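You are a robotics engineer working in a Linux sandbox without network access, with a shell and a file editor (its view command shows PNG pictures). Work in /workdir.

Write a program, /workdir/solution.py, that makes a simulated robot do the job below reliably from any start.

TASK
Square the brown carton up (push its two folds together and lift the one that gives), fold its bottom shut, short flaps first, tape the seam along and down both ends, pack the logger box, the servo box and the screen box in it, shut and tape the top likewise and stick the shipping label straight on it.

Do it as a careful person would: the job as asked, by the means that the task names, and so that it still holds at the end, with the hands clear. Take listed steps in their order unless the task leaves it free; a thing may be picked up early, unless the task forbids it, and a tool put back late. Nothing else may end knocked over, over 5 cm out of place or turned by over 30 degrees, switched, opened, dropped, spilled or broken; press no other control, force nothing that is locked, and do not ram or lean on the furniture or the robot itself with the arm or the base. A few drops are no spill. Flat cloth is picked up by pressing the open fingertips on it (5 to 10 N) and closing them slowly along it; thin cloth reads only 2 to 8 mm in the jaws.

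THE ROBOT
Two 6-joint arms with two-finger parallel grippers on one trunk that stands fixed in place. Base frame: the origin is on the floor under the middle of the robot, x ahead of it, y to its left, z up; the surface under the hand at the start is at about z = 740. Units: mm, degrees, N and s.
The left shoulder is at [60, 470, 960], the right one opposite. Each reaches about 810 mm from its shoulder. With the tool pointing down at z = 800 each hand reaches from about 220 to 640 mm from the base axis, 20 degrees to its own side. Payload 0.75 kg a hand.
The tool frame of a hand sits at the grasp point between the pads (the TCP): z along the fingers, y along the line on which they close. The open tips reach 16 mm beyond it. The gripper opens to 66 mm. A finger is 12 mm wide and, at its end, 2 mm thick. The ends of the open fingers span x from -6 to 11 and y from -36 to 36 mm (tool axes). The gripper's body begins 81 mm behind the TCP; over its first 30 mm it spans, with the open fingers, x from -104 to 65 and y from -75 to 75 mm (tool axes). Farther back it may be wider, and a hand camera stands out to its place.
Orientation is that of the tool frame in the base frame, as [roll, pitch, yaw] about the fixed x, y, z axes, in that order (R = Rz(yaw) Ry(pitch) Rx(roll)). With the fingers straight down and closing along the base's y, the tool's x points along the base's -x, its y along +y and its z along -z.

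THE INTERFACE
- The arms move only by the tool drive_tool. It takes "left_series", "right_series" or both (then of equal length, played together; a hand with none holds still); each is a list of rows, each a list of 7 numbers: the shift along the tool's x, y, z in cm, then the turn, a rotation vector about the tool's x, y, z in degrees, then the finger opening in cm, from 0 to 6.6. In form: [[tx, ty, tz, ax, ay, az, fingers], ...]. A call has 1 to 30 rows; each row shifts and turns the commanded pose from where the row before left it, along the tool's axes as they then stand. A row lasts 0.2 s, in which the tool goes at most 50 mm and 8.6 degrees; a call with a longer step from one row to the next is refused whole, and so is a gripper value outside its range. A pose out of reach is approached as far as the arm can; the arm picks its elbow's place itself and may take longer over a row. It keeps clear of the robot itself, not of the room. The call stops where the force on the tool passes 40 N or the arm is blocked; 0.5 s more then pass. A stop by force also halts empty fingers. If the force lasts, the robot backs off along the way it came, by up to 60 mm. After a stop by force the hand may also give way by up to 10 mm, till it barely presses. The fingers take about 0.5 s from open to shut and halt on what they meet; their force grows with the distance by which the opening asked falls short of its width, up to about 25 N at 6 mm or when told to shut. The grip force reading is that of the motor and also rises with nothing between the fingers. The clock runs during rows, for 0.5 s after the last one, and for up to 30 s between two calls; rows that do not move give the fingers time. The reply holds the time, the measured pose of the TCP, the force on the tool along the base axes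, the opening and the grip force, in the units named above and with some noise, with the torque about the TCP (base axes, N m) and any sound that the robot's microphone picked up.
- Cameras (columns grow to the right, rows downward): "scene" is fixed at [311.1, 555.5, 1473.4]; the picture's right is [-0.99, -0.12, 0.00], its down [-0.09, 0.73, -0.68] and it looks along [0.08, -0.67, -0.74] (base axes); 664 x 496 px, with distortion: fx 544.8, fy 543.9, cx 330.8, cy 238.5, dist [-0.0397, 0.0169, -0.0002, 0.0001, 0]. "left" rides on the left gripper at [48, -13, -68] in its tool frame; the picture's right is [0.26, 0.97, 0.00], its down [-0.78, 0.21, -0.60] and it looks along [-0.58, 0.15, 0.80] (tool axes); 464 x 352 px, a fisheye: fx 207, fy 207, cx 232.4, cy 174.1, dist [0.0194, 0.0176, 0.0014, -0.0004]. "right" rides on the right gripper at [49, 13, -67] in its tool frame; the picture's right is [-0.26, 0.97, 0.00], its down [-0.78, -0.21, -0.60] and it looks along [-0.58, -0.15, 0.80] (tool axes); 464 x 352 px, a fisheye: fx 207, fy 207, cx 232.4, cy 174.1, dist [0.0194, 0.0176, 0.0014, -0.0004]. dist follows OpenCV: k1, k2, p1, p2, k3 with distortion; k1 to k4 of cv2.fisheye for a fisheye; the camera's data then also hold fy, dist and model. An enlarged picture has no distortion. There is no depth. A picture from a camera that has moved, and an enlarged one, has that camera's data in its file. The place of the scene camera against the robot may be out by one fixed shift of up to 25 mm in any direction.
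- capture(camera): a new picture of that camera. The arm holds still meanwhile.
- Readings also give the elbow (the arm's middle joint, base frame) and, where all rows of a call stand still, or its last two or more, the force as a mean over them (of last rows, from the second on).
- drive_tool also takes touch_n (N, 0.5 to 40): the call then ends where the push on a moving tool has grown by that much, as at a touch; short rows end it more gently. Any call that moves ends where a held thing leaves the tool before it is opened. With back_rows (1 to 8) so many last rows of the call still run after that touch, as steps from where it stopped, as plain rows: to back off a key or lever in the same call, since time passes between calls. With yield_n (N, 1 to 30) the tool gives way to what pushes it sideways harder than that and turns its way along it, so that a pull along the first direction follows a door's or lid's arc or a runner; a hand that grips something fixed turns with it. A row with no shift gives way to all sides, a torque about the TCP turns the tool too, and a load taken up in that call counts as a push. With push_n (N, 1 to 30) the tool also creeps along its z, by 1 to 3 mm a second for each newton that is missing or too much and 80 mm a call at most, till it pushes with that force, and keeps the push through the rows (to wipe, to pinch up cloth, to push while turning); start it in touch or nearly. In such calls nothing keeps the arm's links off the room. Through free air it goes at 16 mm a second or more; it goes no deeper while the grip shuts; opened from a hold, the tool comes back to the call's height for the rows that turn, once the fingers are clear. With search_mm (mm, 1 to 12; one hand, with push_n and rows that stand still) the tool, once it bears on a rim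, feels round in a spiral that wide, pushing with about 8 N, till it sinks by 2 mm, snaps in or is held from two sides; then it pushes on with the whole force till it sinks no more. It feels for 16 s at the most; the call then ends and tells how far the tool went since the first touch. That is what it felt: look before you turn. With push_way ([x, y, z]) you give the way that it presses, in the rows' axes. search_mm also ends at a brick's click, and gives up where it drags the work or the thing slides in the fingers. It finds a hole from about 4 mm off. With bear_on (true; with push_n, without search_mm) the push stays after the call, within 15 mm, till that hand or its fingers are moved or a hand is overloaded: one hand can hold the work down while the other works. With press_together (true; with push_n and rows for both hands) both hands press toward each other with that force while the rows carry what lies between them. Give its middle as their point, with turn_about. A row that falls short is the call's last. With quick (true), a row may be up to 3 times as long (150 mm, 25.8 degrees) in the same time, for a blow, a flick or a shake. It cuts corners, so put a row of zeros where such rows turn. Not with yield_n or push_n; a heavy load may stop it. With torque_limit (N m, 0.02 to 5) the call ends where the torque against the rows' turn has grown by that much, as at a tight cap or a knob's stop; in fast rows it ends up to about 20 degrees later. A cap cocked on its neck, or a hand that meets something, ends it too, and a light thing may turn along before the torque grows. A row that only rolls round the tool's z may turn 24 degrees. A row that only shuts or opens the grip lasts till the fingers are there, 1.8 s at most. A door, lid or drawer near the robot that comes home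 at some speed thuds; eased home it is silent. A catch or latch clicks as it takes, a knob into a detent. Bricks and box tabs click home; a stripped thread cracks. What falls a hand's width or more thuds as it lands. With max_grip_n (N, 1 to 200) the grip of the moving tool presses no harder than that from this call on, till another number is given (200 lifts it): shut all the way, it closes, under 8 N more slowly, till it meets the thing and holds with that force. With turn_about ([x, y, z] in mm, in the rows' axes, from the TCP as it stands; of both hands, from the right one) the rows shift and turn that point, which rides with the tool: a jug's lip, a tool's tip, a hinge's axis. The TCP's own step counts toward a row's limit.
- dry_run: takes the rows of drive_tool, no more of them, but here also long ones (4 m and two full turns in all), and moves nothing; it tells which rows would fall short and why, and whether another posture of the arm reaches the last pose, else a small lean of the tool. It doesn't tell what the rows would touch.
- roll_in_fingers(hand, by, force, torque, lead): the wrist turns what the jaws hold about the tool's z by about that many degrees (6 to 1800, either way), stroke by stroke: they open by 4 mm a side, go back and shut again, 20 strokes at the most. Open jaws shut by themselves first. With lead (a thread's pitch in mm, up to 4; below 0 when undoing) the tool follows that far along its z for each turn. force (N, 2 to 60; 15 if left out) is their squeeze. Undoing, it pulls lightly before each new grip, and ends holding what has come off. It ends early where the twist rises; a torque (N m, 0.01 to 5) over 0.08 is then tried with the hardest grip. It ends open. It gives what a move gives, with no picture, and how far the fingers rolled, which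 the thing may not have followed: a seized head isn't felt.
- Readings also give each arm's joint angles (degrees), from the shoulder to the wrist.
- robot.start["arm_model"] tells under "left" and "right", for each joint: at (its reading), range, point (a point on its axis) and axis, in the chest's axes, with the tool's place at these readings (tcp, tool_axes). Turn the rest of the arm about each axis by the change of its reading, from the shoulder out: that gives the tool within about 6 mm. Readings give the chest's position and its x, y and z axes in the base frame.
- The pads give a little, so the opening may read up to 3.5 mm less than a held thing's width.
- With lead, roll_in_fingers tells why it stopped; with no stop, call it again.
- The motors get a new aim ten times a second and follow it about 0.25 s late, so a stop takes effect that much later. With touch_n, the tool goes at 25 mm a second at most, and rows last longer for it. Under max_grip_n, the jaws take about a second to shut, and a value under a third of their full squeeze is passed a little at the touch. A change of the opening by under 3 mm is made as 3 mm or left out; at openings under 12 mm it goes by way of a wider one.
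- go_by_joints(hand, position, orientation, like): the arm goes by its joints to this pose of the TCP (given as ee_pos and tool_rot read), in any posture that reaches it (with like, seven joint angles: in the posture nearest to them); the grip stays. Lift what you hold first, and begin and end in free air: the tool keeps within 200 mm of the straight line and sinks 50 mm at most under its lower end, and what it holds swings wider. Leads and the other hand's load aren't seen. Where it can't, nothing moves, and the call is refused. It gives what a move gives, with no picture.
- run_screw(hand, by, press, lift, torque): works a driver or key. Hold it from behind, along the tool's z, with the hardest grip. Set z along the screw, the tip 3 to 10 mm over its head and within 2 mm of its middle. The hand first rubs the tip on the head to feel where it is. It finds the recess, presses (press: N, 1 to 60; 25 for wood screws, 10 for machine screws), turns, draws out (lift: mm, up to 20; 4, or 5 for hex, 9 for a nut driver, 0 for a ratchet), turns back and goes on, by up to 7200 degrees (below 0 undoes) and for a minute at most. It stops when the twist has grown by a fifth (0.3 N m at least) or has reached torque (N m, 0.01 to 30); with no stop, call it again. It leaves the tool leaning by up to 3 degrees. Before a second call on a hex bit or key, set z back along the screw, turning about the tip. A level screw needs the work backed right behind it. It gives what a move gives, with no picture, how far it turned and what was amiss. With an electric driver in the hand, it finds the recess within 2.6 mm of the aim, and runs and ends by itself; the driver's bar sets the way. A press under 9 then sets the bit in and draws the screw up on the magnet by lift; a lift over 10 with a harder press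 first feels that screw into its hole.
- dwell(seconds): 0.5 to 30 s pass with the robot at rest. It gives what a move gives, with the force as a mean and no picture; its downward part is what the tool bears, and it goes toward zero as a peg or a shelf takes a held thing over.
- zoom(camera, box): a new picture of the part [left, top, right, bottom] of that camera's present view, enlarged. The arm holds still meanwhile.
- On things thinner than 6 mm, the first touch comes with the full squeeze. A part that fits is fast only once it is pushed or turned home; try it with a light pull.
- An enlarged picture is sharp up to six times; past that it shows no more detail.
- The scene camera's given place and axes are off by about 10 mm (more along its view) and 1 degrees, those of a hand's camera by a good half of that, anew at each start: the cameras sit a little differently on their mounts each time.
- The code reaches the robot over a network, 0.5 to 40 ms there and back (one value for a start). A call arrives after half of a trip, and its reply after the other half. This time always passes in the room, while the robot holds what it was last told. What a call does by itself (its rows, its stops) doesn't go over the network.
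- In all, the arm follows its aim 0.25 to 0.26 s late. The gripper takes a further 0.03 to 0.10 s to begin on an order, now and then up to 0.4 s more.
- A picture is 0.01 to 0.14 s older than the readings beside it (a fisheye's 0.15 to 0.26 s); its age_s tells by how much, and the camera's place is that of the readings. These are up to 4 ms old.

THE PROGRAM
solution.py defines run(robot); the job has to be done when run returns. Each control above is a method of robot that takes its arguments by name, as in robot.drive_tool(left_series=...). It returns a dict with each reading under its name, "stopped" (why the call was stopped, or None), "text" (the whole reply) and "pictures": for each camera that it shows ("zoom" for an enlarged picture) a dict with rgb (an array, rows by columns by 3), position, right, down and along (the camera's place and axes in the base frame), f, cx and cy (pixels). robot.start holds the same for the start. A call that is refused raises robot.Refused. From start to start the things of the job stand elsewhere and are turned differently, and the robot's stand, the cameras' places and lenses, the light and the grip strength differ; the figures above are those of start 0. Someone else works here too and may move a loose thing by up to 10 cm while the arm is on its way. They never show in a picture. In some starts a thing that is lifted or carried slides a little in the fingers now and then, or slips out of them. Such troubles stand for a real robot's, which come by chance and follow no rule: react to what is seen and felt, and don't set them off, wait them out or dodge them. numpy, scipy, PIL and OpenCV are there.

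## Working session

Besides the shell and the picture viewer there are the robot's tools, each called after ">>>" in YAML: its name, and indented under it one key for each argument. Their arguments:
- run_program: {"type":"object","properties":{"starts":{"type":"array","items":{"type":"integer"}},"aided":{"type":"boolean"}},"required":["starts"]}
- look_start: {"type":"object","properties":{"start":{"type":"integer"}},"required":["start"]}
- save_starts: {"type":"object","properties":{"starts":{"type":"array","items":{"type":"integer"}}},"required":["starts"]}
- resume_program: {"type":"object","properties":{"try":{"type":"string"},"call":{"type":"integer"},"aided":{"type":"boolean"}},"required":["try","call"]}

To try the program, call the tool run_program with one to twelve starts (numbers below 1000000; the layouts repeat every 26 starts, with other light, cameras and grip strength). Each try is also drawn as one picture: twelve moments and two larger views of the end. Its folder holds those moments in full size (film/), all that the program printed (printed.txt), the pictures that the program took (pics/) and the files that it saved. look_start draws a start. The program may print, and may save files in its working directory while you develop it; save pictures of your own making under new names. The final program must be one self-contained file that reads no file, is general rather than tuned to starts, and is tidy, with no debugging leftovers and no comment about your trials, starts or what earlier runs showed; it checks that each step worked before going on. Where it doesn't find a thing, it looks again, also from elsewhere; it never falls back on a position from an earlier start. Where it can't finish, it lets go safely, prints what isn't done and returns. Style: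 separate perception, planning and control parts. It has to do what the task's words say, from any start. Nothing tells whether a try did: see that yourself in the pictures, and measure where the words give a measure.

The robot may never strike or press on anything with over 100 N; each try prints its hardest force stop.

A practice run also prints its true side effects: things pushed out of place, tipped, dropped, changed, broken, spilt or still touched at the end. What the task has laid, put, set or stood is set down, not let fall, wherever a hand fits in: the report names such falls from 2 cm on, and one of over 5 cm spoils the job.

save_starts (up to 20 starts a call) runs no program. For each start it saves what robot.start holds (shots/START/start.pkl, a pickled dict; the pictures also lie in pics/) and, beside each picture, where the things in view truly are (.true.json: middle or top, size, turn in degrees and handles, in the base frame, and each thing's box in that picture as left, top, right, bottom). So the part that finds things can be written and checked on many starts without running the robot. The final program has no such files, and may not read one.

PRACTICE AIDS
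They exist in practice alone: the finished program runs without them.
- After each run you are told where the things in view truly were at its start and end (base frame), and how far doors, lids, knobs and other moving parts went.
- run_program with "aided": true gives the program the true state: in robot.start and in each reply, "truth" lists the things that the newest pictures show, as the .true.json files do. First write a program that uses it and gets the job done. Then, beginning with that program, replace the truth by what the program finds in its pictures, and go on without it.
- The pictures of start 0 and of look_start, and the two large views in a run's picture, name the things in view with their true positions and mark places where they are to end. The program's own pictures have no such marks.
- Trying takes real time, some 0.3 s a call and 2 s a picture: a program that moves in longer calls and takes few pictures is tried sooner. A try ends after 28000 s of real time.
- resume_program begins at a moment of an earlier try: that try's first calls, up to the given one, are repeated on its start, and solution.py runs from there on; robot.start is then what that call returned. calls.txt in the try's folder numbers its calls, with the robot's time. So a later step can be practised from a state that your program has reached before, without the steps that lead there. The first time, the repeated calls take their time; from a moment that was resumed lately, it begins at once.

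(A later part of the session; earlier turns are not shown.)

```bash
cd /workdir && cat dev/core.py
```

```text
"""geometry, kinematics, low-level control"""
import re
import numpy as np
from contextlib import suppress
from scipy.spatial.transform import Rotation

SIDES = ('left', 'right')
X, Y, Z = np.eye(3)
TABLE = 740.0
TIP = 16 * Z


def vec(*a):
    return np.array(a, float)


def unit(v):
    return np.asarray(v, float) / np.linalg.norm(v)


def norm(v):
    return float(np.linalg.norm(v))


def sind(a):
    return np.sin(np.radians(a))


def cosd(a):
    return np.cos(np.radians(a))


def atand(y, x):
    return np.degrees(np.arctan2(y, x))


def wrap(a, period=360):
    return (a + period / 2) % period - period / 2


def cross(a, b):
    return np.array([a[1] * b[2] - a[2] * b[1], a[2] * b[0] - a[0] * b[2], a[0] * b[1] - a[1] * b[0]])


def turn(v):
    """Rotation matrix of a rotation vector in degrees."""
    a = norm(v)
    if a < 1e-9:
        return np.eye(3)
    x, y, z = v / a
    k = np.array([[0, -z, y], [z, 0, -x], [-y, x, 0]])
    return np.eye(3) + sind(a) * k + (1 - cosd(a)) * k @ k


def rotvec(R):
    return Rotation.from_matrix(R).as_rotvec(degrees=True)


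def axes(z, x=None, y=None):
    """Right-handed axes with this z, and x or y as near to the given one as can be."""
    z = unit(z)
    y = unit(cross(z, x)) if y is None else unit(y - z * (y @ z))
    return np.c_[cross(y, z), y, z]


class Pose:
    def __init__(self, p=(0, 0, 0), R=np.eye(3)):
        self.p, self.R = np.array(p, float), R

    def __matmul__(self, other):
        return Pose(self.at(other.p), self.R @ other.R)

    def __add__(self, shift):
        return Pose(self.p + shift, self.R)

    def __sub__(self, shift):
        return Pose(self.p - shift, self.R)

    def inv(self):
        return Pose(-self.p @ self.R, self.R.T)

    def at(self, *point):
        return np.array(point if len(point) == 3 else point[0], float) @ self.R.T + self.p

    def local(self, point):
        return (point - self.p) @ self.R

    def nudged(self, d):
        return Pose(self.p + d[:3], turn(d[3:]) @ self.R)

    def minus(self, other):
        return np.r_[self.p - other.p, rotvec(self.R @ other.R.T)]

    def turned(self, v, about):
        R = turn(v)
        return Pose(about + R @ (self.p - about), R @ self.R)

    def toward(self, other, share):
        return self.nudged(other.minus(self) * share)


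UPPER, FORE, HAND = np.hypot(300, 60), 300.0, 199.7
LIMITS = np.array([[-175, -104, 2, -175, -105, -175], [175, 70, 178, 175, 126, 175]], float)
TOOL_AXES = np.array([[0, 0, 1], [0, 1, 0], [-1, 0, 0.]])
WRIST = np.array([(20, 43, -127, 194), (20, -43, -127, 194), (0, 0, -HAND, 178)])
SIGN = {'left': 1, 'right': -1}


def shoulder(side):
    return vec(60, 470 * SIGN[side], 960)


def chain(side, q):
    """Tool pose, and a point and the direction of each joint's axis."""
    s, S = SIGN[side], shoulder(side)
    upper = turn(-s * q[0] * Z) @ turn(q[1] * Y)
    elbow = S + upper @ vec(60, 0, 300)
    fore = upper @ turn((q[2] - 90) * Y)
    wrist = elbow + fore[:, 0] * FORE
    hand = fore @ turn(-s * q[3] * X) @ turn(q[4] * Y)
    tool = Pose(wrist + hand[:, 0] * HAND, hand @ turn(-s * q[5] * X) @ TOOL_AXES)
    return (tool, np.array([S, S, elbow, wrist, wrist, wrist]),
            np.array([-s * Z, upper[:, 1], upper[:, 1], -s * fore[:, 0], hand[:, 1], -s * hand[:, 0]]))


def fk(side, q):
    return chain(side, q)[0]


def ik(side, pose, near=None, margin=0, by_bend=False):
    """Joint angles for a pose (the wrist's posture nearest to near), or None."""
    s = SIGN[side]
    w = pose.p - pose.R[:, 2] * HAND - shoulder(side)
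    d = norm(w)
    if not 60 < d < UPPER + FORE - 1:
        return None
    azimuth, rise = atand(w[1], w[0]), atand(w[2], np.hypot(w[0], w[1]))
    upper = rise + np.degrees(np.arccos((UPPER ** 2 + d * d - FORE ** 2) / (2 * UPPER * d)))
    fore = rise - np.degrees(np.arccos((FORE ** 2 + d * d - UPPER ** 2) / (2 * FORE * d)))
    q2 = atand(300, 60) - upper
    T = (turn(azimuth * Z) @ turn(-fore * Y)).T @ pose.R
    z, found = T[:, 2], []
    for flip in (1, -1):
        bend = flip * np.degrees(np.arccos(np.clip(z[0], -1, 1)))
        roll = atand(flip * z[1], -flip * z[2])
        rest = (turn(roll * X) @ turn(bend * Y)).T @ T
        found.append(vec(-s * azimuth, q2, 90 - fore - q2, -s * roll, bend, -s * atand(rest[2, 1], rest[1, 1])))
    q = found[0] if near is None else min(found, key=lambda q: np.abs(wrap(q - near))[[4] if by_bend else [3, 4, 5]].sum())
    if margin is None or (np.all(q > LIMITS[0] + margin) and np.all(q < LIMITS[1] - margin)):
        return q
    return None


def weight_torques(side, q, load=(0, Z)):
    tool, points, dirs = chain(side, q)
    S, elbow, wrist = points[1:4]
    parts = [(.8, (S + elbow) / 2, 1), (.8, elbow + (wrist - elbow) * .61, 2), (.85, tool.at(0, 0, -107), 5),
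             (load[0], tool.at(load[1]), 5)]
    tau = np.zeros(6)
    for mass, centre, last in parts:
        arm = (centre - points) / 1000
        tau[:last + 1] += (9.81 * mass * (dirs[:, 1] * arm[:, 0] - dirs[:, 0] * arm[:, 1]))[:last + 1]
    return tau


def filled(poses):
    """The path through these poses in short steps."""
    path = poses[:1]
    for a, b in zip(poses, poses[1:]):
        d = b.minus(a)
        n = int(max(norm(d[:3]) / 50, norm(d[3:]) / 12)) + 1
        path += [a.nudged(d * k / n) for k in range(1, n + 1)]
    return path


def posture(side, poses, now=None, bends=(90, -90)):
    """(room to the joints' ends and to a straight wrist, joint angles along it) for the wrist posture that suits a path best."""
    found, poses = [], filled(poses)
    for near in [vec(0, 0, 0, 0, bend, 0) for bend in bends] if now is None else [now]:
        room, path = 60, []
        for pose in poses:
            q = ik(side, pose, path[-1] if path else near, None, by_bend=not path and now is None)
            if q is None:
                room = -360
                break
            step = np.abs(q - path[-1]).max() if path else 0
            trunk = (np.linalg.norm(pose.at(WRIST[:, :3]) - vec(58, 488 * SIGN[side], 914), axis=1) - WRIST[:, 3]).min()
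            path.append(q)
            bend = max(0, q[4] * np.sign(path[0][4]))
            room = min(room, *(q - LIMITS[0]), *((LIMITS[1] - q) * (1, 3, 1, 1, 1, 1)), 2 * (q[2] - 20), 70 - step, trunk, 4 + bend * 1.2)
        found.append((room - .02 * np.abs([q[3:] for q in path] or 0).mean(), path))
    return max(found, key=lambda f: f[0])


SAG, GIVE = vec(0, .137, .125, .68, .32, 5.5), vec(.73, .17, .15, .62, .31, 5.5)
DRAG, DRAG_LOAD = vec(.13, .2, .5, .2, .3, .2), vec(0, .09, 0, 0, 0, 0)


class Failed(Exception):
    pass


class Arm:
    """What is known of one arm. Poses are true ones: the readings corrected by the errors of its joints and of its base."""

    def __init__(self, side, reading):
        self.side = side
        self.errors = np.zeros(11)
        self.load = (0, Z)
        self.grip = 66.0
        self.read(reading)
        self.settle()

    def read(self, r):
        s = self.side
        self.reading = Pose(r[s + '_ee_pos'], Rotation.from_euler('xyz', r[s + '_tool_rot'], degrees=True).as_matrix())
        joints = np.delete(np.array(r[s + '_joint angles'], float), 2)
        q = ik(s, self.reading, joints, None)
        self.q = joints if q is None or np.abs(q - joints).max() > 3 else q
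        self.force = np.array(r[s + '_contact_force'], float)
        self.moment = np.array(r[s + '_moment'], float)
        self.gap, self.squeeze = r[s + '_finger_gap'], r[s + '_grasp_force']

    @property
    def offset(self):
        return self.errors[:6]

    @property
    def base(self):
        return Pose().turned(vec(*self.errors[9:], 0), shoulder(self.side)) + self.errors[6:9]

    @property
    def pose(self):
        return self.base @ fk(self.side, self.q + self.offset)

    @property
    def error(self):
        return self.pose.minus(self.goal)

    def settle(self):
        """After a stop the arm hangs under the robot's command by its weight alone."""
        self.goal, self.aim, self.lead, self.strain = self.pose, self.q, np.zeros(6), np.zeros(9)
        self.sent = fk(self.side, self.q - SAG * weight_torques(self.side, self.q, self.load))
        self.ease()

    def ease(self):
        """Have the next move drop the correction and the push."""
        self.fix, self.push = np.zeros(6), (np.zeros(3), TIP)

    def command(self, goal, strain, near, lead):
        """Joint target, friction lead and the pose to command so that the tool truly comes to goal; strain is a correction and a force."""
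        q = ik(self.side, self.base.inv() @ goal.nudged(strain[:6]), near, None)
        if q is None or np.abs(q - near).max() > (100 if abs(q[4]) > 15 else 200) or np.any((q - self.offset - LIMITS[0]) * (LIMITS[1] - q + self.offset) < 0):
            raise Failed(f'the {self.side} hand cannot reach {goal.p.round()}')
        q = q - self.offset
        tau = weight_torques(self.side, q, self.load)
        drag = DRAG + DRAG_LOAD * np.abs(tau)
        lead = np.zeros(6) if lead is None else np.clip(lead + 8 * (q - near), -drag, drag)
        tool, points, dirs = chain(self.side, q)
        press = np.cross(dirs, tool.at(self.push[1]) - points) @ strain[6:] / 1000
        return q, lead, fk(self.side, q - SAG * tau + GIVE * press + lead)


class Control:
    def __init__(self, robot):
        self.robot = robot
        self.arms = {s: Arm(s, robot.start) for s in SIDES}
        self.reply = robot.start

    def __getitem__(self, side):
        return self.arms[side]

    def call(self, name, **args):
        try:
            reply = getattr(self.robot, name)(**args)
        except self.robot.Refused as refusal:
            raise Failed(f'the robot refuses a move: {refusal}')
        if 'left_ee_pos' in reply:
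            self.reply = reply
            for arm in self.arms.values():
                arm.read(reply)
        return reply

    def jump(self, side, end, gently=False):
        """Go to these joint angles through free air: by the robot's own way, or gently by rows along a straight line of the joints."""
        arm = self[side]
        arm.ease()
        arm.strain = np.zeros(9)
        start, goal = arm.q + arm.offset, arm.base @ fk(side, end)
        if not (gently and min(start[4] * np.sign(end[4]), abs(end[4])) > 8):
            q, _, sent = arm.command(goal, arm.strain, end, None)
            with suppress(Failed):
                stopped = self.call('go_by_joints', hand=side, position=sent.p.tolist(), like=np.insert(q, 2, 0).tolist(),
                                    orientation=Rotation.from_matrix(sent.R).as_euler('xyz', degrees=True).tolist())['stopped']
                arm.goal, arm.aim, arm.sent, arm.lead = goal, q, sent, np.zeros(6)
                for s in SIDES:
                    if stopped and (s == side or f'({s} hand)' in stopped):
                        self[s].settle()
                return not stopped
        shares = np.linspace(0, 180, int(np.max(np.abs(end - start) / (3, 3, 4, 5, 5, 5))) + 3)[1:]
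        return self.move({side: [arm.base @ fk(side, start + (end - start) * (1 - cosd(t)) / 2) for t in shares]}, speed=400, spin=90)

    def move(self, paths, speed=150, spin=30, grip={}, push={}, wait=0, relax=True, **options):
        """Move the hands together through their lists of poses; False if the robot stopped on the way.

        push gives a hand's force (one, or one for each pose) and the point of the tool at which it acts."""
        paths = {s: p if isinstance(p, list) else [p] for s, p in paths.items()}
        count = max(map(len, paths.values()))
        goals = {s: [(self[s].goal, self[s].strain)] for s in paths}
        for i in range(count):
            ends = {s: (p[min(i, len(p) - 1)] or goals[s][-1][0], np.r_[self[s].fix, np.broadcast_to(push.get(s, self[s].push)[0], (count, 3))[i]])
                    for s, p in paths.items()}
            steps = [ends[s][0].minus(goals[s][-1][0]) + (ends[s][1] - goals[s][-1][1])[:6] for s in paths]
            n = int(np.ceil(max(max(norm(d[:3]) / speed, norm(d[3:]) / spin, .01) for d in steps) * 5 - 1e-6))
            for s in paths:
                (pose, before), (end, after) = goals[s][-1], ends[s]
                goals[s] += [(pose.toward(end, k / n), before + (after - before) * k / n) for k in range(1, n + 1)]
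        plan = {}
        for s in paths:
            arm = self[s]
            arm.grip, arm.strain = grip.get(s, arm.grip), goals[s][-1][1]
            arm.push = (arm.strain[6:], push.get(s, arm.push)[1])
            plan[s] = [(arm.goal, arm.aim, arm.lead, arm.sent)]
            for goal, strain in goals[s][1:] + goals[s][-1:] * (wait + relax):
                plan[s].append((goal, *arm.command(goal, strain, *plan[s][-1][1:3])))
            if relax:
                plan[s].append((goal, *arm.command(goal, strain, plan[s][-1][1], None)))
        return self.play(plan, options)

    def play(self, plan, options, tries=3):
        """Send each hand's list of (goal, joints, lead, command), which begins with its present state."""
        lists = list(plan.values())
        for i in reversed(range(1, len(lists[0]))):
            steps = [rows[i][3].minus(rows[i - 1][3]) for rows in lists]
            n = int(max(max(norm(d[:3]) / 45, norm(d[3:]) / 8) for d in steps)) + 1
            for rows in lists:
                rows[i:i] = [(*rows[i][:3], rows[i - 1][3].toward(rows[i][3], k / n)) for k in range(1, n)]
        for first in range(0, len(lists[0]) - 1, 30):
            part = {s: rows[first:first + 31] for s, rows in plan.items()}
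            series = {s + '_series': [[*(a[3].local(b[3].p) / 10).tolist(), *rotvec(a[3].R.T @ b[3].R).tolist(), self[s].grip / 10]
                                      for a, b in zip(rows, rows[1:])] for s, rows in part.items()}
            before = {s: self[s].reading for s in SIDES}
            reply = self.call('drive_tool', **series, **options)
            stopped, last = reply['stopped'] or '', len(series[next(iter(series))])
            short = [s for s in part if f'{s} hand out of reach' in reply['text']]
            row = min(last, int(found[1])) if (found := re.search(r'in row (\d+)', stopped)) else last
            for s, rows in part.items():
                arm = self[s]
                arm.goal, arm.aim, arm.lead, arm.sent = rows[row]
                if s in short:
                    arm.goal, arm.aim, arm.sent = arm.pose, arm.q, arm.sent.nudged(arm.error)
            halted = [s for s in SIDES if f'({s} hand)' in stopped] or list(part)
            if 'left the tool' in stopped and tries:
                for s in halted:
                    self[s].sent = before[s].nudged(part[s][row - 1][3].minus(part[s][0][3])) if s in part else before[s]
                rest = {s: [(*rows[first + row][:3], self[s].sent)] + rows[first + row:] for s, rows in plan.items()}
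                return self.play(rest, options, tries - 1)
            for s in halted if stopped else ():
                self[s].settle()
            if stopped or short:
                return False
        return True

    def trim(self, *sides, tol=1.2, free=(), tries=3):
        """Correct what is left between the hands and their goals, but for the free directions."""
        for _ in range(tries):
            off = []
            for s in sides:
                e = self[s].error
                for d in free:
                    e[:3] -= d * (e[:3] @ d)
                if norm(e[:3]) > tol or norm(e[3:]) > max(1, tol / 2):
                    self[s].fix = np.clip(self[s].fix - .8 * np.clip(e, -10, 10), -25, 25)
                    off.append(s)
            if not off or not self.move({s: None for s in off}):
                break

    def follow(self, paths, gain=.7, most=30, **options):
        """Go through the poses one by one against a load, making up for what the arms give way."""
        for poses in zip(*paths.values()):
            if not self.move(dict(zip(paths, poses)), relax=False, **options):
                return False
            for s in paths:
                self[s].fix[:3] = np.clip(self[s].fix[:3] - gain * self[s].error[:3], -most, most)
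        return True
```

```bash
cd /workdir && sed -n 1,330p dev/job2.py
```

```text
from ways import *
from itertools import chain as chained
from contextlib import suppress

SOLE = vec(0, -43, 0)
WALL_FORCE = 6.5
WIDE = (14, 10, 6, 4, 3, 2)


class Worker(Control):
    """The two hands with their cameras."""

    def __init__(self, robot):
        super().__init__(robot)
        self.eyes = {s: Eye(self[s], robot.start['pictures'][s]) for s in SIDES}
        self.scene = Scene()
        self.held = {s: () for s in SIDES}
        self.overview = []

    def obstacles(self):
        wall = min(-600, self.scene['tape gun'].state[1] - 140)
        return [*ROOM, *self.scene.blocks(), (Pose((0, wall - 300, 1000)), vec(1500, 300, 1000)),
                (Pose((500, 0, TABLE)), vec(1000, 1500, 40 if self.scene.known else 80))]

    def body(self, side):
        return balls(side, self[side].q + self[side].offset, self.held[side])

    def travel(self, side, end):
        """Go to these joint angles round all that is known."""
        for _ in range(3):
            q = self[side].q + self[side].offset
            vias = [q, *route(side, q, end, self.obstacles(), self.body(OTHER[side]), self.held[side])]
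            if all(self.jump(side, q, bool(self.held[side])) for a, b in zip(vias, vias[1:]) for q in hops(side, a, b)):
                return
        raise Failed(f'the {side} arm is blocked')

    def fingers(self, wait=3, most=200, **grip):
        self.move(dict.fromkeys(grip), grip=grip, wait=wait, max_grip_n=most)

    def enter(self, side, path, grip=None, **choice):
        """Go to the first pose of path by the joints, in the posture that suits the whole path."""
        room, joints = posture(side, path, **choice)
        self.log('enter', side, round(room), *joints[:1]) #dbg
        if room < 0:
            raise Failed(f'the {side} hand cannot reach {path[-1].p.round()}')
        if grip is not None and grip != self[side].grip:
            self.fingers(0, **{side: grip})
        self.travel(side, joints[0])

    def park(self, *sides):
        for s in sides:
            q = ik(s, Pose((300, SIGN[s] * 400, 1000), DOWN), NATURAL)
            if np.abs(q - self[s].q).max() > 10:
                self.travel(s, q)

    def ease(self, *sides):
        for s in sides:
            self[s].ease()

    def look(self, side):
        self.call('dwell', seconds=.5)
        return View(self.eyes[side], self.call('capture', camera=side)['pictures'][side]['rgb'], self.body(OTHER[side]))

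    def look_from(self, side, target, bearing, distance=320, dip=55, slew=0):
        """A view of the target from about that bearing, in a list; the list is empty if there is no such place for the hand."""
        for off, more in product((0, 15, -15, 30, -30), (0, -10)):
            room, joints = posture(side, [lookout(side, target, bearing + off, distance, dip + more, slew)], NATURAL)
            if room > 3 and clearance(balls(side, joints[0], self.held[side]), self.obstacles(), self.body(OTHER[side])) > 35:
                self.travel(side, joints[0])
                return [self.look(side)]
        return []

    def look_over(self, sides=SIDES, poses=dict.fromkeys(SIDES, ())):
        """Views of the whole table, with one arm out of the way at a time."""
        views = []
        for s in sides:
            self.park(*set(sides) - {s})
            for q in poses[s]:
                self.travel(s, vec(*q))
                views.append(self.look(s))
            for x, y, way in PATCHES[s]:
                views += self.look_from(s, vec(x, y, TABLE), way, 340, 60)
        self.park('right')
        return views

    def locate(self, name, sides=SIDES):
        """Look for a thing where it was, then all over the table."""
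        thing = self.scene[name]
        target = vec(*thing.state[:2], TABLE)
        side = min(sides, key=lambda s: norm(target - shoulder(s)))
        self.park(*set(sides) - {side})
        views = self.look_from(side, target, bearing(side, target))
        seen = views and (self.scene.track(name, views, sure=PLAIN) or self.scene.find(name, views))
        if not (seen and self.scene[name].share > PLAIN or self.scene.find(name, views + self.look_over(sides)) or seen):
            raise Failed(f'the {name} is not to be found')

    def review(self):
        """Look over the table and follow up what has been moved; True if all stands as believed."""
        views = self.look_over()
        moved = [name for name in sorted(self.scene.known - {'carton'}) if not self.scene.track(name, views, doubt=.1)]
        self.log('review', moved, *(f'{t.share:.2f}' for t in self.scene.others('carton'))) #dbg
        for name in moved:
            self.locate(name)
        return not moved

    def still_there(self, name, *sides, **options):
        """Whether the hands, from where they are, see the thing about where it was."""
        before = self.scene[name].state
        seen = self.scene.track(name, [self.look(s) for s in sides], **options)
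        self.compare(name) #dbg
        return seen and np.abs(self.scene[name].state - before)[:3].max() < 6

    def carton_views(self, way):
        target = self.scene['carton'].blocks()[0].mean(0)
        return [view for s in SIDES for view in self.look_from(s, target, -SIGN[s] * way, 380, 45)]

    def locate_carton(self, *instead, afresh=False):
        """Measure the carton from both sides. Where it is not as believed, seek it farther off, and in the other attitudes given."""
        for attempt in range(4):
            views = []
            for way in (65, 20):
                views += self.carton_views(way)
                if views and not afresh and self.scene.track('carton', views, WIDE, sure=.6):
                    self.compare('carton') #dbg
                    return
            self.compare('carton') #dbg
            views += self.look_over() if attempt > 1 else []
            instead = list(dict.fromkeys((self.scene['carton'], *instead)))
            self.scene['carton'], afresh = min(instead, key=partial(overlay, views)), False
            self.log('overlaid', self.scene['carton'].level, self.scene['carton'].state) #dbg
        raise Failed('the carton is not to be found')

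    def back_off(self, side, *ways):
        """Move a hand back along its fingers and up, in the first of these ways that is within reach."""
        arm = self[side]
        arm.ease()
        for back, up in ways:
            with suppress(Failed):
                return self.move({side: [pose := arm.pose - arm.pose.R[:, 2] * back, pose + Z * up]}, speed=60)


class Job(Worker):
    def __init__(self, robot):
        super().__init__(robot)
        self.gun = self.gun_home = self.label = None

    def steps(self):
        return [('finding the things', self.survey), ('making room', self.make_room), ('squaring the carton', self.square),
                ('standing the carton up', self.stand_up), *self.closing('bottom'),
                ('turning the carton on its end', self.upend), ('turning the carton on its bottom', self.turn_over),
                ('bringing the carton before the robot', lambda: self.carry(desk(self.opening().p[2]))),
                *((f'packing the {name}', partial(self.pack, name)) for name in BOXES), *self.closing('top'),
                ('laying the label on', self.lay_label), ('pressing the label down', self.press_label)]

    def closing(self, end):
        return [(f'folding the short {end} flaps', self.fold_flaps), (f'shutting and taping the {end}', self.seal)]

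    def attempt(self, step):
        """Do a step; after a failure get clear, see how the carton stands and try again. Gives the last failure, or None."""
        failure = None
        for _ in range(4):
            try:
                if failure:
                    self.get_clear()
                    if 'carton' in self.scene.known:
                        self.locate_carton(afresh=True)
                return step()
            except Failed as error:
                failure = error
                self.log('RETRY', error) #dbg
        return failure

    def get_clear(self):
        """Take the hands off the work, and put the tape gun back."""
        if self.gun and 15 < self['right'].gap < 40:
            self.back_off('right', (0, 90), (0, 50))
            self.back_off('left', (0, 70))
            self.park('left')
            self.return_gun()
        self.gun = None
        for side in SIDES:
            arm = self[side]
            if not (side == 'right' and self.label):
                if arm.grip == 0 and arm.gap > 15:
                    self.set_down(side)
                arm.load, self.held[side] = (0, Z), ()
                self.fingers(**{side: min(66, arm.gap + 10)})
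            if arm.pose.p[2] < 1020:
                self.back_off(side, (40, 70), (0, 70), (40, 0))
        self.park(*SIDES)

    def set_down(self, side):
        """Lower a hand till what it holds bears on something."""
        with suppress(Failed):
            self.move({side: self[side].goal + Z * (TABLE + 20 - self[side].goal.p[2])}, speed=25, touch_n=10)

    def work(self):
        """Do the steps in their order; gives the names of those that are not done."""
        steps = self.steps()
        for done, (name, step) in enumerate(steps):
            if failure := self.attempt(step):
                self.give_up()
                return [f'{name} ({failure})'] + [name for name, _ in steps[done + 1:]]
        return []

    def give_up(self):
        """Get clear; what cannot be put back is set down where it is."""
        with suppress(Failed):
            self.get_clear()
        if self.label:
            self.set_down('right')
        self.gun = self.label = None
        with suppress(Failed):
            self.get_clear()

    def survey(self):
        self.fingers(0, left=66, right=66)
        self.overview += self.look_over(SIDES, SURVEY)
        missing = self.scene.survey(self.overview)
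        self.keep('survey', self.overview) #dbg
        for n in self.scene.things: self.compare(n) #dbg
        if missing:
            self.scene.known.clear()
            raise Failed(f'the {missing[0]} is not to be found')

    def box(self, name):
        return self.scene[name].shape(self.scene[name].state)[-1][0]

    def size(self, name):
        return self.scene[name].blocks()[2][-1] * 2

    def fallen(self, name):
        return self.size(name)[2] > BOXES[name][0][2]

    def carry_box(self, name, way):
        """Take a box and set it down as planned; False if it had moved or got away."""
        side, size, arm = way.side, way.size, self[way.side]
        planned = self.box(name)
        self.park(OTHER[side])
        self.enter(side, way.rise, 66)
        if not self.still_there(name, side):
            return False
        take, (above, put) = self.box(name) @ planned.inv() @ way.rise[1], way.descent
        self.move({side: take - take.R[:, 2] * 25})
        self.trim(side)
        if self.move({side: take}, speed=50):
            self.trim(side)
            self.show('at box', side) #dbg
            self.fingers(7, GRIP[name], **{side: 0})
            self.log('gap', arm.gap, arm.squeeze) #dbg
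        holding = lambda: abs(arm.gap - size[1]) < 8 and arm.grip == 0
        if holding():
            arm.load = (.1, 20 * Z)
            self.move({side: take + (way.rise[2].p - way.rise[1].p)}, speed=100)
            for before, q in zip(way.swing, way.swing[1:]):
                if holding() and norm(q - before) > 1 and not any(self.jump(side, q, True) for _ in range(3)):
                    raise Failed(f'the {side} arm is blocked')
        placed = holding()
        if placed:
            self.trim(side, tol=2)
            self.in_hand(name, side) #dbg
            self.move({side: put + Z * 15}, speed=80)
            self.trim(side, free=[Z], tries=1)
            self.move({side: put}, speed=40)
            self.show('put', side) #dbg
            placed = holding()
            self.scene[name].state = flat(way.end)
        arm.load = (0, Z)
        self.fingers(**{side: min(66, size[1] + 9)})
        self.move({side: [put + Z * 30, above] if placed else arm.goal + Z * 40}, speed=100)
        return placed

    def push_box(self, name, side, path, end):
        """Sweep a box round on the table with one open finger."""
        planned = self.box(name)
        self.park(OTHER[side])
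        self.enter(side, path, 66)
        if self.still_there(name, side):
            _, start, stop = (self.box(name) @ planned.inv() @ p for p in path)
            self.move({side: start + Z * 25})
            self.trim(side)
            self.move({side: start}, speed=40)
            self.trim(side)
            self.show('beside', side) #dbg
            self.move({side: stop}, speed=40)
            self.show('pushed', side) #dbg
            self.move({side: [back := stop - unit(stop.p - start.p) * 6, back + Z * 60]}, speed=80)
            self.scene[name].state = flat(end)

    def tip_box(self, name, side, path):
        """Lay a box that stands on its side or end flat again."""
        planned = self.box(name)
        self.park(OTHER[side])
        self.enter(side, path, 60)
        if self.still_there(name, side):
            _, take, *leaning, away = (self.box(name) @ planned.inv() @ p for p in path)
            self.move({side: take - take.R[:, 2] * 25})
            self.trim(side)
            self.move({side: take}, speed=50)
            self.fingers(7, 10, **{side: 0})
            self.move({side: leaning}, speed=40)
            self.show('leaning', side) #dbg
            self.fingers(**{side: 60})
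            self.move({side: [away, away + Z * 50]}, speed=40)

    def shift_box(self, names, reserved):
        """Make the best move that there is for one of these boxes; False if there is none."""
        scene, flat_ones = self.scene, [n for n in names if not self.fallen(n)]
        carton = scene.blocks(*(n for n in scene.things if n != 'carton'))
        moves = chained(((n, self.tip_box, plan_tipping(self.size(n), self.box(n), scene.blocks(n))) for n in names if self.fallen(n)),
                        ((n, None, plan_staging(n, self.box(n), scene.blocks(n, 'carton'), carton, reserved, scene.bare)) for n in flat_ones),
                        ((n, None, plan_drawing(n, self.box(n), scene.blocks(n), scene.bare)) for n in flat_ones),
                        ((n, self.push_box, plan_push(n, self.box(n), scene.blocks(n), scene.bare)) for n in flat_ones))
        for name, action, way in (move for move in moves if move[2]):
            if action: self.log('push', name, way[0], action.__name__, self.scene[name].state) #dbg
            else: self.log('stage', name, way.side, way.end.p, 'off', way.grasp.p[0], 'h', way.height, 'room', way.room, 'tilt', np.degrees(np.arccos(-way.rise[1].R[2, 2])), len(way.swing)) #dbg
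            if action:
                action(name, *way)
            if action or not (self.carry_box(name, way) and self.still_there(name, way.side)):
                self.locate(name)
                self.compare(name) #dbg
            return True
        self.log('left', names) #dbg
        return False

    def stage(self, astray, reserved):
        """Bring the boxes that are astray, or do not lie flat on the table, to places from which they can be packed."""
        for _ in range(10):
            if not self.shift_box([n for n in BOXES if n in self.scene.known and (astray(n) or self.box(n).p[2] > TABLE + 22)], reserved):
                return
```

```bash
cd /workdir && sed -n 331,620p dev/job2.py
```

```text
    def make_room(self):
        """Clear the boxes from the middle of the table and bring the flat carton there."""
        carton = self.scene['carton']
        within = lambda name, blocks: clearance(footprint(name, self.box(name)), blocks) < 0
        slid = False
        for _ in range(7):
            start = stand(carton.state)
            if norm(start.p - FLAT.p) < 25 and abs(carton.state[2] + 90) < 8:
                break
            room, grips = plan_slide(start, ROOM[1:] + self.scene.blocks('carton', *BOXES))
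            reserved = WORK + [(p @ Pose((35, 0, 0)), vec(270, 125, 100)) for p in slide_way(start, FLAT)]
            self.stage(lambda n: within(n, reserved), reserved)
            slid = norm(start.p - FLAT.p) < 60 or (room > 21 and not slid)
            self.log('slide', slid, room) #dbg
            self.slide(start, grips) if slid else self.drag(start)
            self.locate_carton()
        else:
            raise Failed('the flat carton does not come to the middle')
        for _ in range(3):
            self.stage(lambda n: within(n, WORK) or not plan_packing(n, self.box(n), desk(833), self.scene.blocks(n, 'carton')), WORK)
            if self.review():
                break

    def drag(self, start):
        """Press the open fingertips on the flat carton and draw it a little toward the middle."""
        middle, way = start.at(75, 0, 2 * BOARD), unit(FLAT.p - start.p)
        side = min(SIDES, key=lambda s: norm(middle - shoulder(s)))
        press = finger(middle, turn(Z * bearing(side, middle)) @ DOWN)
        self.park(OTHER[side])
        self.enter(side, [press + Z * 90, press, press + way * 70], 50)
        if self.still_there('carton', side):
            self.move({side: press + Z * 15}, speed=80)
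            self.trim(side)
            self.move({side: press}, push={side: (-6 * Z, TIP)}, speed=30, wait=1, relax=False)
            self.move({side: press + way * 70}, push={side: (way * 7 - 6 * Z, TIP)}, speed=40, relax=False)
            self.show('dragged', side) #dbg
            self.scene['carton'].state[:2] += (self[side].pose.p - press.p)[:2]
            self.back_off(side, (0, 70))

    def slide(self, start, grips):
        """Clamp the flat carton between its folds and carry it just above the table."""
        self.log('grips', grips['left'].p, grips['left'].R[:, 2], grips['right'].p, grips['right'].R[:, 0]) #dbg
        hands = lambda carton, out=0: {s: carton @ (grips[s] - X * SIGN[s] * out) for s in SIDES}
        way, end = [p + Z * 8 for p in filled(slide_way(start, FLAT))], FLAT + Z * 3
        self.park(*SIDES)
        for s in SIDES:
            self.enter(s, [hands(start, 8)[s] + Z * 70] + [hands(p)[s] for p in way], 0)
        if not self.still_there('carton', *SIDES):
            return
        start = stand(self.scene['carton'].state)
        self.move({s: p + Z * 12 for s, p in hands(start, 8).items()}, speed=80)
        self.trim(*SIDES)
        self.move(hands(start, 6), speed=30)
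        self.trim(*SIDES, tol=1)
        self.show('beside') #dbg
        press = lambda poses: {s: ([p.R[:, 0] * SIGN[s] * 8 for p in poses], TIP) for s in SIDES}
        self.move(hands(start), speed=20)
        self.move(hands(start), push=press([start]), wait=2)
        self.show('clamped') #dbg
        self.move({s: [hands(p)[s] for p in way] for s in SIDES}, push=press(way), speed=70, spin=15)
        self.show('carried') #dbg
        self.move(hands(end), speed=30)
        self.scene['carton'].state = vec(*end.p[:2], -90, 2.5)
        self.ease(*SIDES)
        self.move(hands(end))
        self.move({s: [p + Z * 3, p + Z * 80] for s, p in hands(end, 15).items()}, speed=80)

    def square(self):
        carton = self.scene['carton']
        for height in (7.5, 6, 9, 5):
            if carton.state[3] > 80:
                return
            carton.state[3], carton.spread[3] = 2.5, .1
            self.make_room()
            self.push_folds(height)
            carton.spread[3] = 10
            self.locate_carton()
        if carton.state[3] < 80:
            raise Failed('the folds do not give')

    def push_folds(self, height):
        """Push the folds together, lift the right one and lead it over until the creases keep the carton square."""
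        left, right, carton = self['left'], self['right'], self.scene['carton']
        self.park(*SIDES)
        for s in SIDES:
            self.enter(s, [stand(carton.state) @ fold_tips(s, 10, z, -12) for z in (80, 0)], 0)
        if not self.still_there('carton', *SIDES):
            return
        frame = stand(carton.state)
        u, v = frame.R[:, 0], frame.R[:, 1]
        tips = lambda z: {s: frame @ fold_tips(s, out, z, -12) for s, out in (('left', 5), ('right', 14))}
        self.move(tips(12), speed=80)
        self.trim(*SIDES)
        self.move(tips(-2), speed=30)
        height += right.pose.at(0, 0, 16)[2] - TABLE
        self.log('tip on table', left.pose.at(0, 0, 16)[2] - TABLE, right.pose.at(0, 0, 16)[2] - TABLE) #dbg
        self.move({'right': frame @ fold_tips('right', 6, height, -12)}, speed=30)
        self.trim('right', tol=.6)
        for out in range(-1, -60, -3):
            for arm in (left, right):
                arm.fix[:3] -= .5 * v * (arm.error[:3] @ v)
            right.fix[2] -= .5 * right.error[2]
            self.move({'right': frame @ fold_tips('right', out, height, -12), 'left': left.goal + u * 1.5 * (out < -9)}, speed=30, relax=False)
            if (right.force - left.force) @ u > 43:
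                break
        self.show(f'pushed {out}'); self.flaps() #dbg
        self.move({'right': right.goal + Z * 24}, speed=15, relax=False)
        self.show('lifted'); self.flaps() #dbg
        tip = right.pose.at(0, 0, 16)
        hinge = tip - Z * (tip[2] - TABLE - 4.5) - u * np.sqrt(150 ** 2 - (tip[2] - TABLE - 4.5) ** 2)

        def arc(angle, r=142):
            tilt = np.interp(angle, (90, 140), (47, 22))
            return finger(hinge + r * (u * cosd(angle) + Z * sind(angle)), axes(-u * sind(tilt) - Z * cosd(tilt), x=-v))
        def lead(angles):
            for angle in angles:
                right.fix[:3] -= .4 * v * (right.error[:3] @ v)
                self.move({'right': arc(angle)}, speed=50, relax=False)
        self.ease(*SIDES)
        stop = left.pose - Z * 2
        for angle, force in ((18, 12), (28, 9), (40, 4), (52, 0)):
            self.move({'right': arc(angle), 'left': stop}, push={s: (SIGN[s] * force * u, TIP) for s in SIDES}, speed=30, relax=False)
            self.show(angle); self.flaps() #dbg
        lead((66, 80, 95))
        self.show('upright'); self.flaps() #dbg
        self.move({'left': [stop - u * 15 + Z * 15, stop - u * 140 + Z * 220]})
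        lead((108, 120, 130, 138))
        self.show('over'); self.flaps() #dbg
        self.call('dwell', seconds=20)
        self.move({'right': [arc(a, min(143 + (138 - a) * .7, 175)) for a in range(130, 55, -10)]}, speed=60)
        self.move({'right': right.goal + Z * 60})
        carton.state = vec(*(hinge - 110 * u + 12 * v)[:2], carton.state[2], 92)

    def clamp_carry(self, start, end, wall, point, grip, roll):
        """Clamp the carton between the fingertips of both hands on the walls at +-wall, and set it down as end says."""
        up = start.R[2] * cosd(roll) + end.R[2] * sind(roll)
        out = {s: unit(wall) * SIGN[s] * np.sign(end.R[1] @ wall) for s in SIDES}
        grips = {s: finger(point + out[s] * (norm(wall) + 1), axes(-out[s] * cosd(8) - up * sind(8), x=-up)) for s in SIDES}
        hands = lambda carton, gap=0: {s: carton @ (grips[s] + out[s] * gap) for s in SIDES}
        way = [start + Z * 30] + [start.toward(end, k / 8) + Z * (30 + 25 * sind(180 * k / 8)) for k in range(1, 9)]
        press = lambda poses: {s: ([-p.R @ out[s] * 10 for p in poses], TIP) for s in SIDES}
        for s in SIDES:
            self.enter(s, [hands(start, 45)[s] + Z * 60] + [hands(p)[s] for p in (start, *way, end)], grip)
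        self.move(hands(start, 14))
        self.trim(*SIDES)
        self.move(hands(start), speed=30)
        self.move(hands(start), push=press([start]), wait=2)
        self.show('clamped') #dbg
        self.move({s: [hands(p)[s] for p in way] for s in SIDES}, push=press(way), speed=100)
        self.show('up') #dbg
        self.move(hands(end), speed=40)
        self.ease(*SIDES)
        self.move(hands(end))
        self.move(hands(end, 25), speed=80)
        self.move({s: self[s].goal + Z * 90 for s in SIDES})

    def quarter_turn(self, after, *clamping):
        """Turn the carton so that it stands as the model after does, unless it already stands so."""
        before = self.scene['carton']
        if before.level != after.level:
            self.clamp_carry(*clamping)
            self.scene['carton'] = after
            self.locate_carton(before)
        if self.scene['carton'].level != after.level:
            raise Failed('the carton slips back')

    def stand_up(self):
        state, end = self.scene['carton'].state, Pose(desk(TABLE + 120.5).p, UPRIGHT)
        start = stand(state, TABLE + BOARD) @ Pose(vec(cosd(state[3]), 0, sind(state[3])) * 75)
        self.quarter_turn(standing_carton(UPRIGHT, end.p[2], 0, (*end.p[:2], 0, 90, 0, 0, 0, 0)), start, end, 113.5 * X, vec(0, 0, 25), 66, 45)

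    def upend(self):
        self.locate_carton()
        end = stand(TURNING, TABLE + 113.5) @ Pose(R=turn(-90 * X))
        after = standing_carton(turn(-90 * X) @ UPRIGHT, end.p[2], 0, (*TURNING, 90, 90, 90, 90, 90))
        self.quarter_turn(after, self.opening() - Z * 45.5, end, 78.5 * X, vec(0, -20, 22), 46, 15)

    def turn_over(self):
        start = stand(self.scene['carton'].state, TABLE + 113.5) @ Pose(R=turn(-90 * X))
        end = stand(TURNING, TABLE + 47.3) @ Pose(R=turn(180 * X))
        self.quarter_turn(standing_carton(UPRIGHT, end.p[2], 90, (*TURNING, 90, 0, 0, 0, 0)), start, end, 78.5 * X, vec(0, 0, -25), 40, 45)

    def opening(self):
        """Frame in the middle of the upper creases: x toward the far long wall, y along the seam."""
        carton = self.scene['carton']
        return stand(carton.state, carton.level + 45.5)

    def approach(self, paths, grip):
        """Bring the hands to the start of their paths, given in the opening's frame, and see that the carton is still there."""
        for sure in (SURE, .38, .3):
            for s, path in paths.items():
                self.enter(s, [self.opening() @ p for p in path], grip[s])
            if self.still_there('carton', *paths, doubt=.1, sure=sure):
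                return self.opening()
            self.locate_carton()
        raise Failed('the carton does not stay in its place')

    def fold_flaps(self):
        """Fold the short flaps, and the near long flap over them so that it keeps them down."""
        carton = self.scene['carton']
        if carton.state[4] > 33:
            return
        self.carry(desk(self.opening().p[2]), 2.5)
        hand = lambda s, *step: pinch(s, max(0, carton.state[4] - 3), *step)
        top = self.approach({s: [hand(s, 160, 56, 110, 32, 38, 66)] + [hand(s, *p) for p in PINCH] for s in SIDES}, dict.fromkeys(SIDES, 66))
        self.move({s: [top @ hand(s, 160, 56, 70, 32, 38, 66), top @ hand(s, *PINCH[0])] for s in SIDES})
        self.trim(*SIDES)
        for step in PINCH[1:]:
            if not self.follow({s: [top @ hand(s, *step)] for s in SIDES}, speed=60, grip=dict.fromkeys(SIDES, step[5])):
                raise Failed('the short flaps jam')
            if step[0] in (85, 63, 60, 56, 52): self.show(step[0]); self.flaps() #dbg
        press = lambda angle, lift=0: top @ iron(flap_point(-1, angle, a=25) + Z * lift, 20, 23)
        self.leave_pinch('left', top)
        carton.state[4:] = 40, 85, 0, 85
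        self.enter('left', [press(39, 80) + top.R[:, 1] * 130, press(39, 30), press(39), press(90)], 66)
        self.move({'left': [press(39, 30), press(39, 10)]})
        self.trim('left')
        self.move({'left': press(41)}, push={'left': (-7 * Z, SOLE)}, speed=30, relax=False)
        self.show('held'); self.flaps() #dbg
        self.leave_pinch('right', top)
        self.follow({'left': [press(angle) for angle in range(50, 91, 10)]}, speed=60)
        self.show('ironed'); self.flaps() #dbg
        self.call('dwell', seconds=15)
        self.ease('left')
        self.move({'left': [press(70), press(55), press(45, 10), press(45, 60)]}, speed=50)
        self.move({'left': press(45, 100) + top.R[:, 1] * 130})
        carton.state[4:] = 48, 80, 0, 80
        self.locate_carton()
        if carton.state[4] < 33:
            raise Failed('the flaps do not stay down')

    def leave_pinch(self, side, top):
        """Open round the inner finger, lift that clear of both flaps and draw it out along the seam."""
        arm, out = self[side], SIGN[side] * top.R[:, 1]
        arm.ease()
        opening = np.sign(arm.pose.R[2, 1])
        pose = arm.pose + arm.pose.R[:, 1] * opening * 22 + top.R @ vec(3, 0, 3)
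        self.move({side: pose}, grip={side: 56}, speed=50, wait=1)
        pose = pose.turned(-3 * top.R[:, 1], pose.at(0, -28 * opening, 16)) + top.R @ vec(16, 0, 13)
        self.move({side: pose}, speed=60)
        self.trim(side, tol=2, tries=1)
        self.move({side: [pose + out * 80, pose + out * 120 + Z * 10, pose + out * 140 + Z * 95]}, speed=100)

    def carry(self, end, slack=1):
        """Move the carton till its opening is at end: by its far flap while that stands, else between both hands."""
        carton = self.scene['carton']
        for _ in range(4):
            miss, shut = self.opening().minus(end), carton.state[6] > 15
            if max(norm(miss[:3]) / 8, abs(miss[5]) / 3) < (2.5 if shut else slack):
                return
            if shut:
                self.clamp_carry(self.opening() - Z * 45.5, end - Z * 45.5, 78.5 * X, vec(0, 0, 25), 40, 0)
            else:
                self.carry_by_flap(end, 10 if self.scene.known & set(BOXES) else 4)
            carton.state[:3] = flat(end)
            self.locate_carton()
        raise Failed('the carton does not come to its place')

    def carry_by_flap(self, end, lift):
        arm = self['right']
        path, grasp = plan_carry(self.opening(), end, lift)
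        self.park('left')
        top = self.approach({'right': [self.opening().inv() @ p for p in path]}, {'right': 36})
        path, grasp = plan_carry(top, end, lift)
        self.move({'right': path[1] + Z * 45})
        self.trim('right')
        self.move({'right': path[1]}, speed=80)
        self.trim('right')
        self.fingers(5, right=1)
        self.log('pinched', arm.gap, arm.squeeze) #dbg
        arm.load = (.09, grasp.local(-45 * Z))
        self.move({'right': path[2:-1]}, speed=80)
        self.trim('right', free=[Z])
        arm.load = (0, Z)
        self.move({'right': path[-1]}, speed=40)
        self.fingers(right=30)
        self.move({'right': path[-1] + Z * 80}, speed=100)

    def seal(self):
        """Shut the long flaps, tape them, and see that the tape runs all along the seam and down both ends."""
        if self.scene['carton'].state[6] > 75 and self.tape_holds():
            return
        self.carry(bench(self.opening().p[2]))
        self.shut_long_flaps()
        self.take_gun()
        self.save('gun%d' % self.n) #dbg
        self.tape(50 if self.opening().p[2] > 870 else 42)
        self.return_gun()
        if not self.tape_holds():
```

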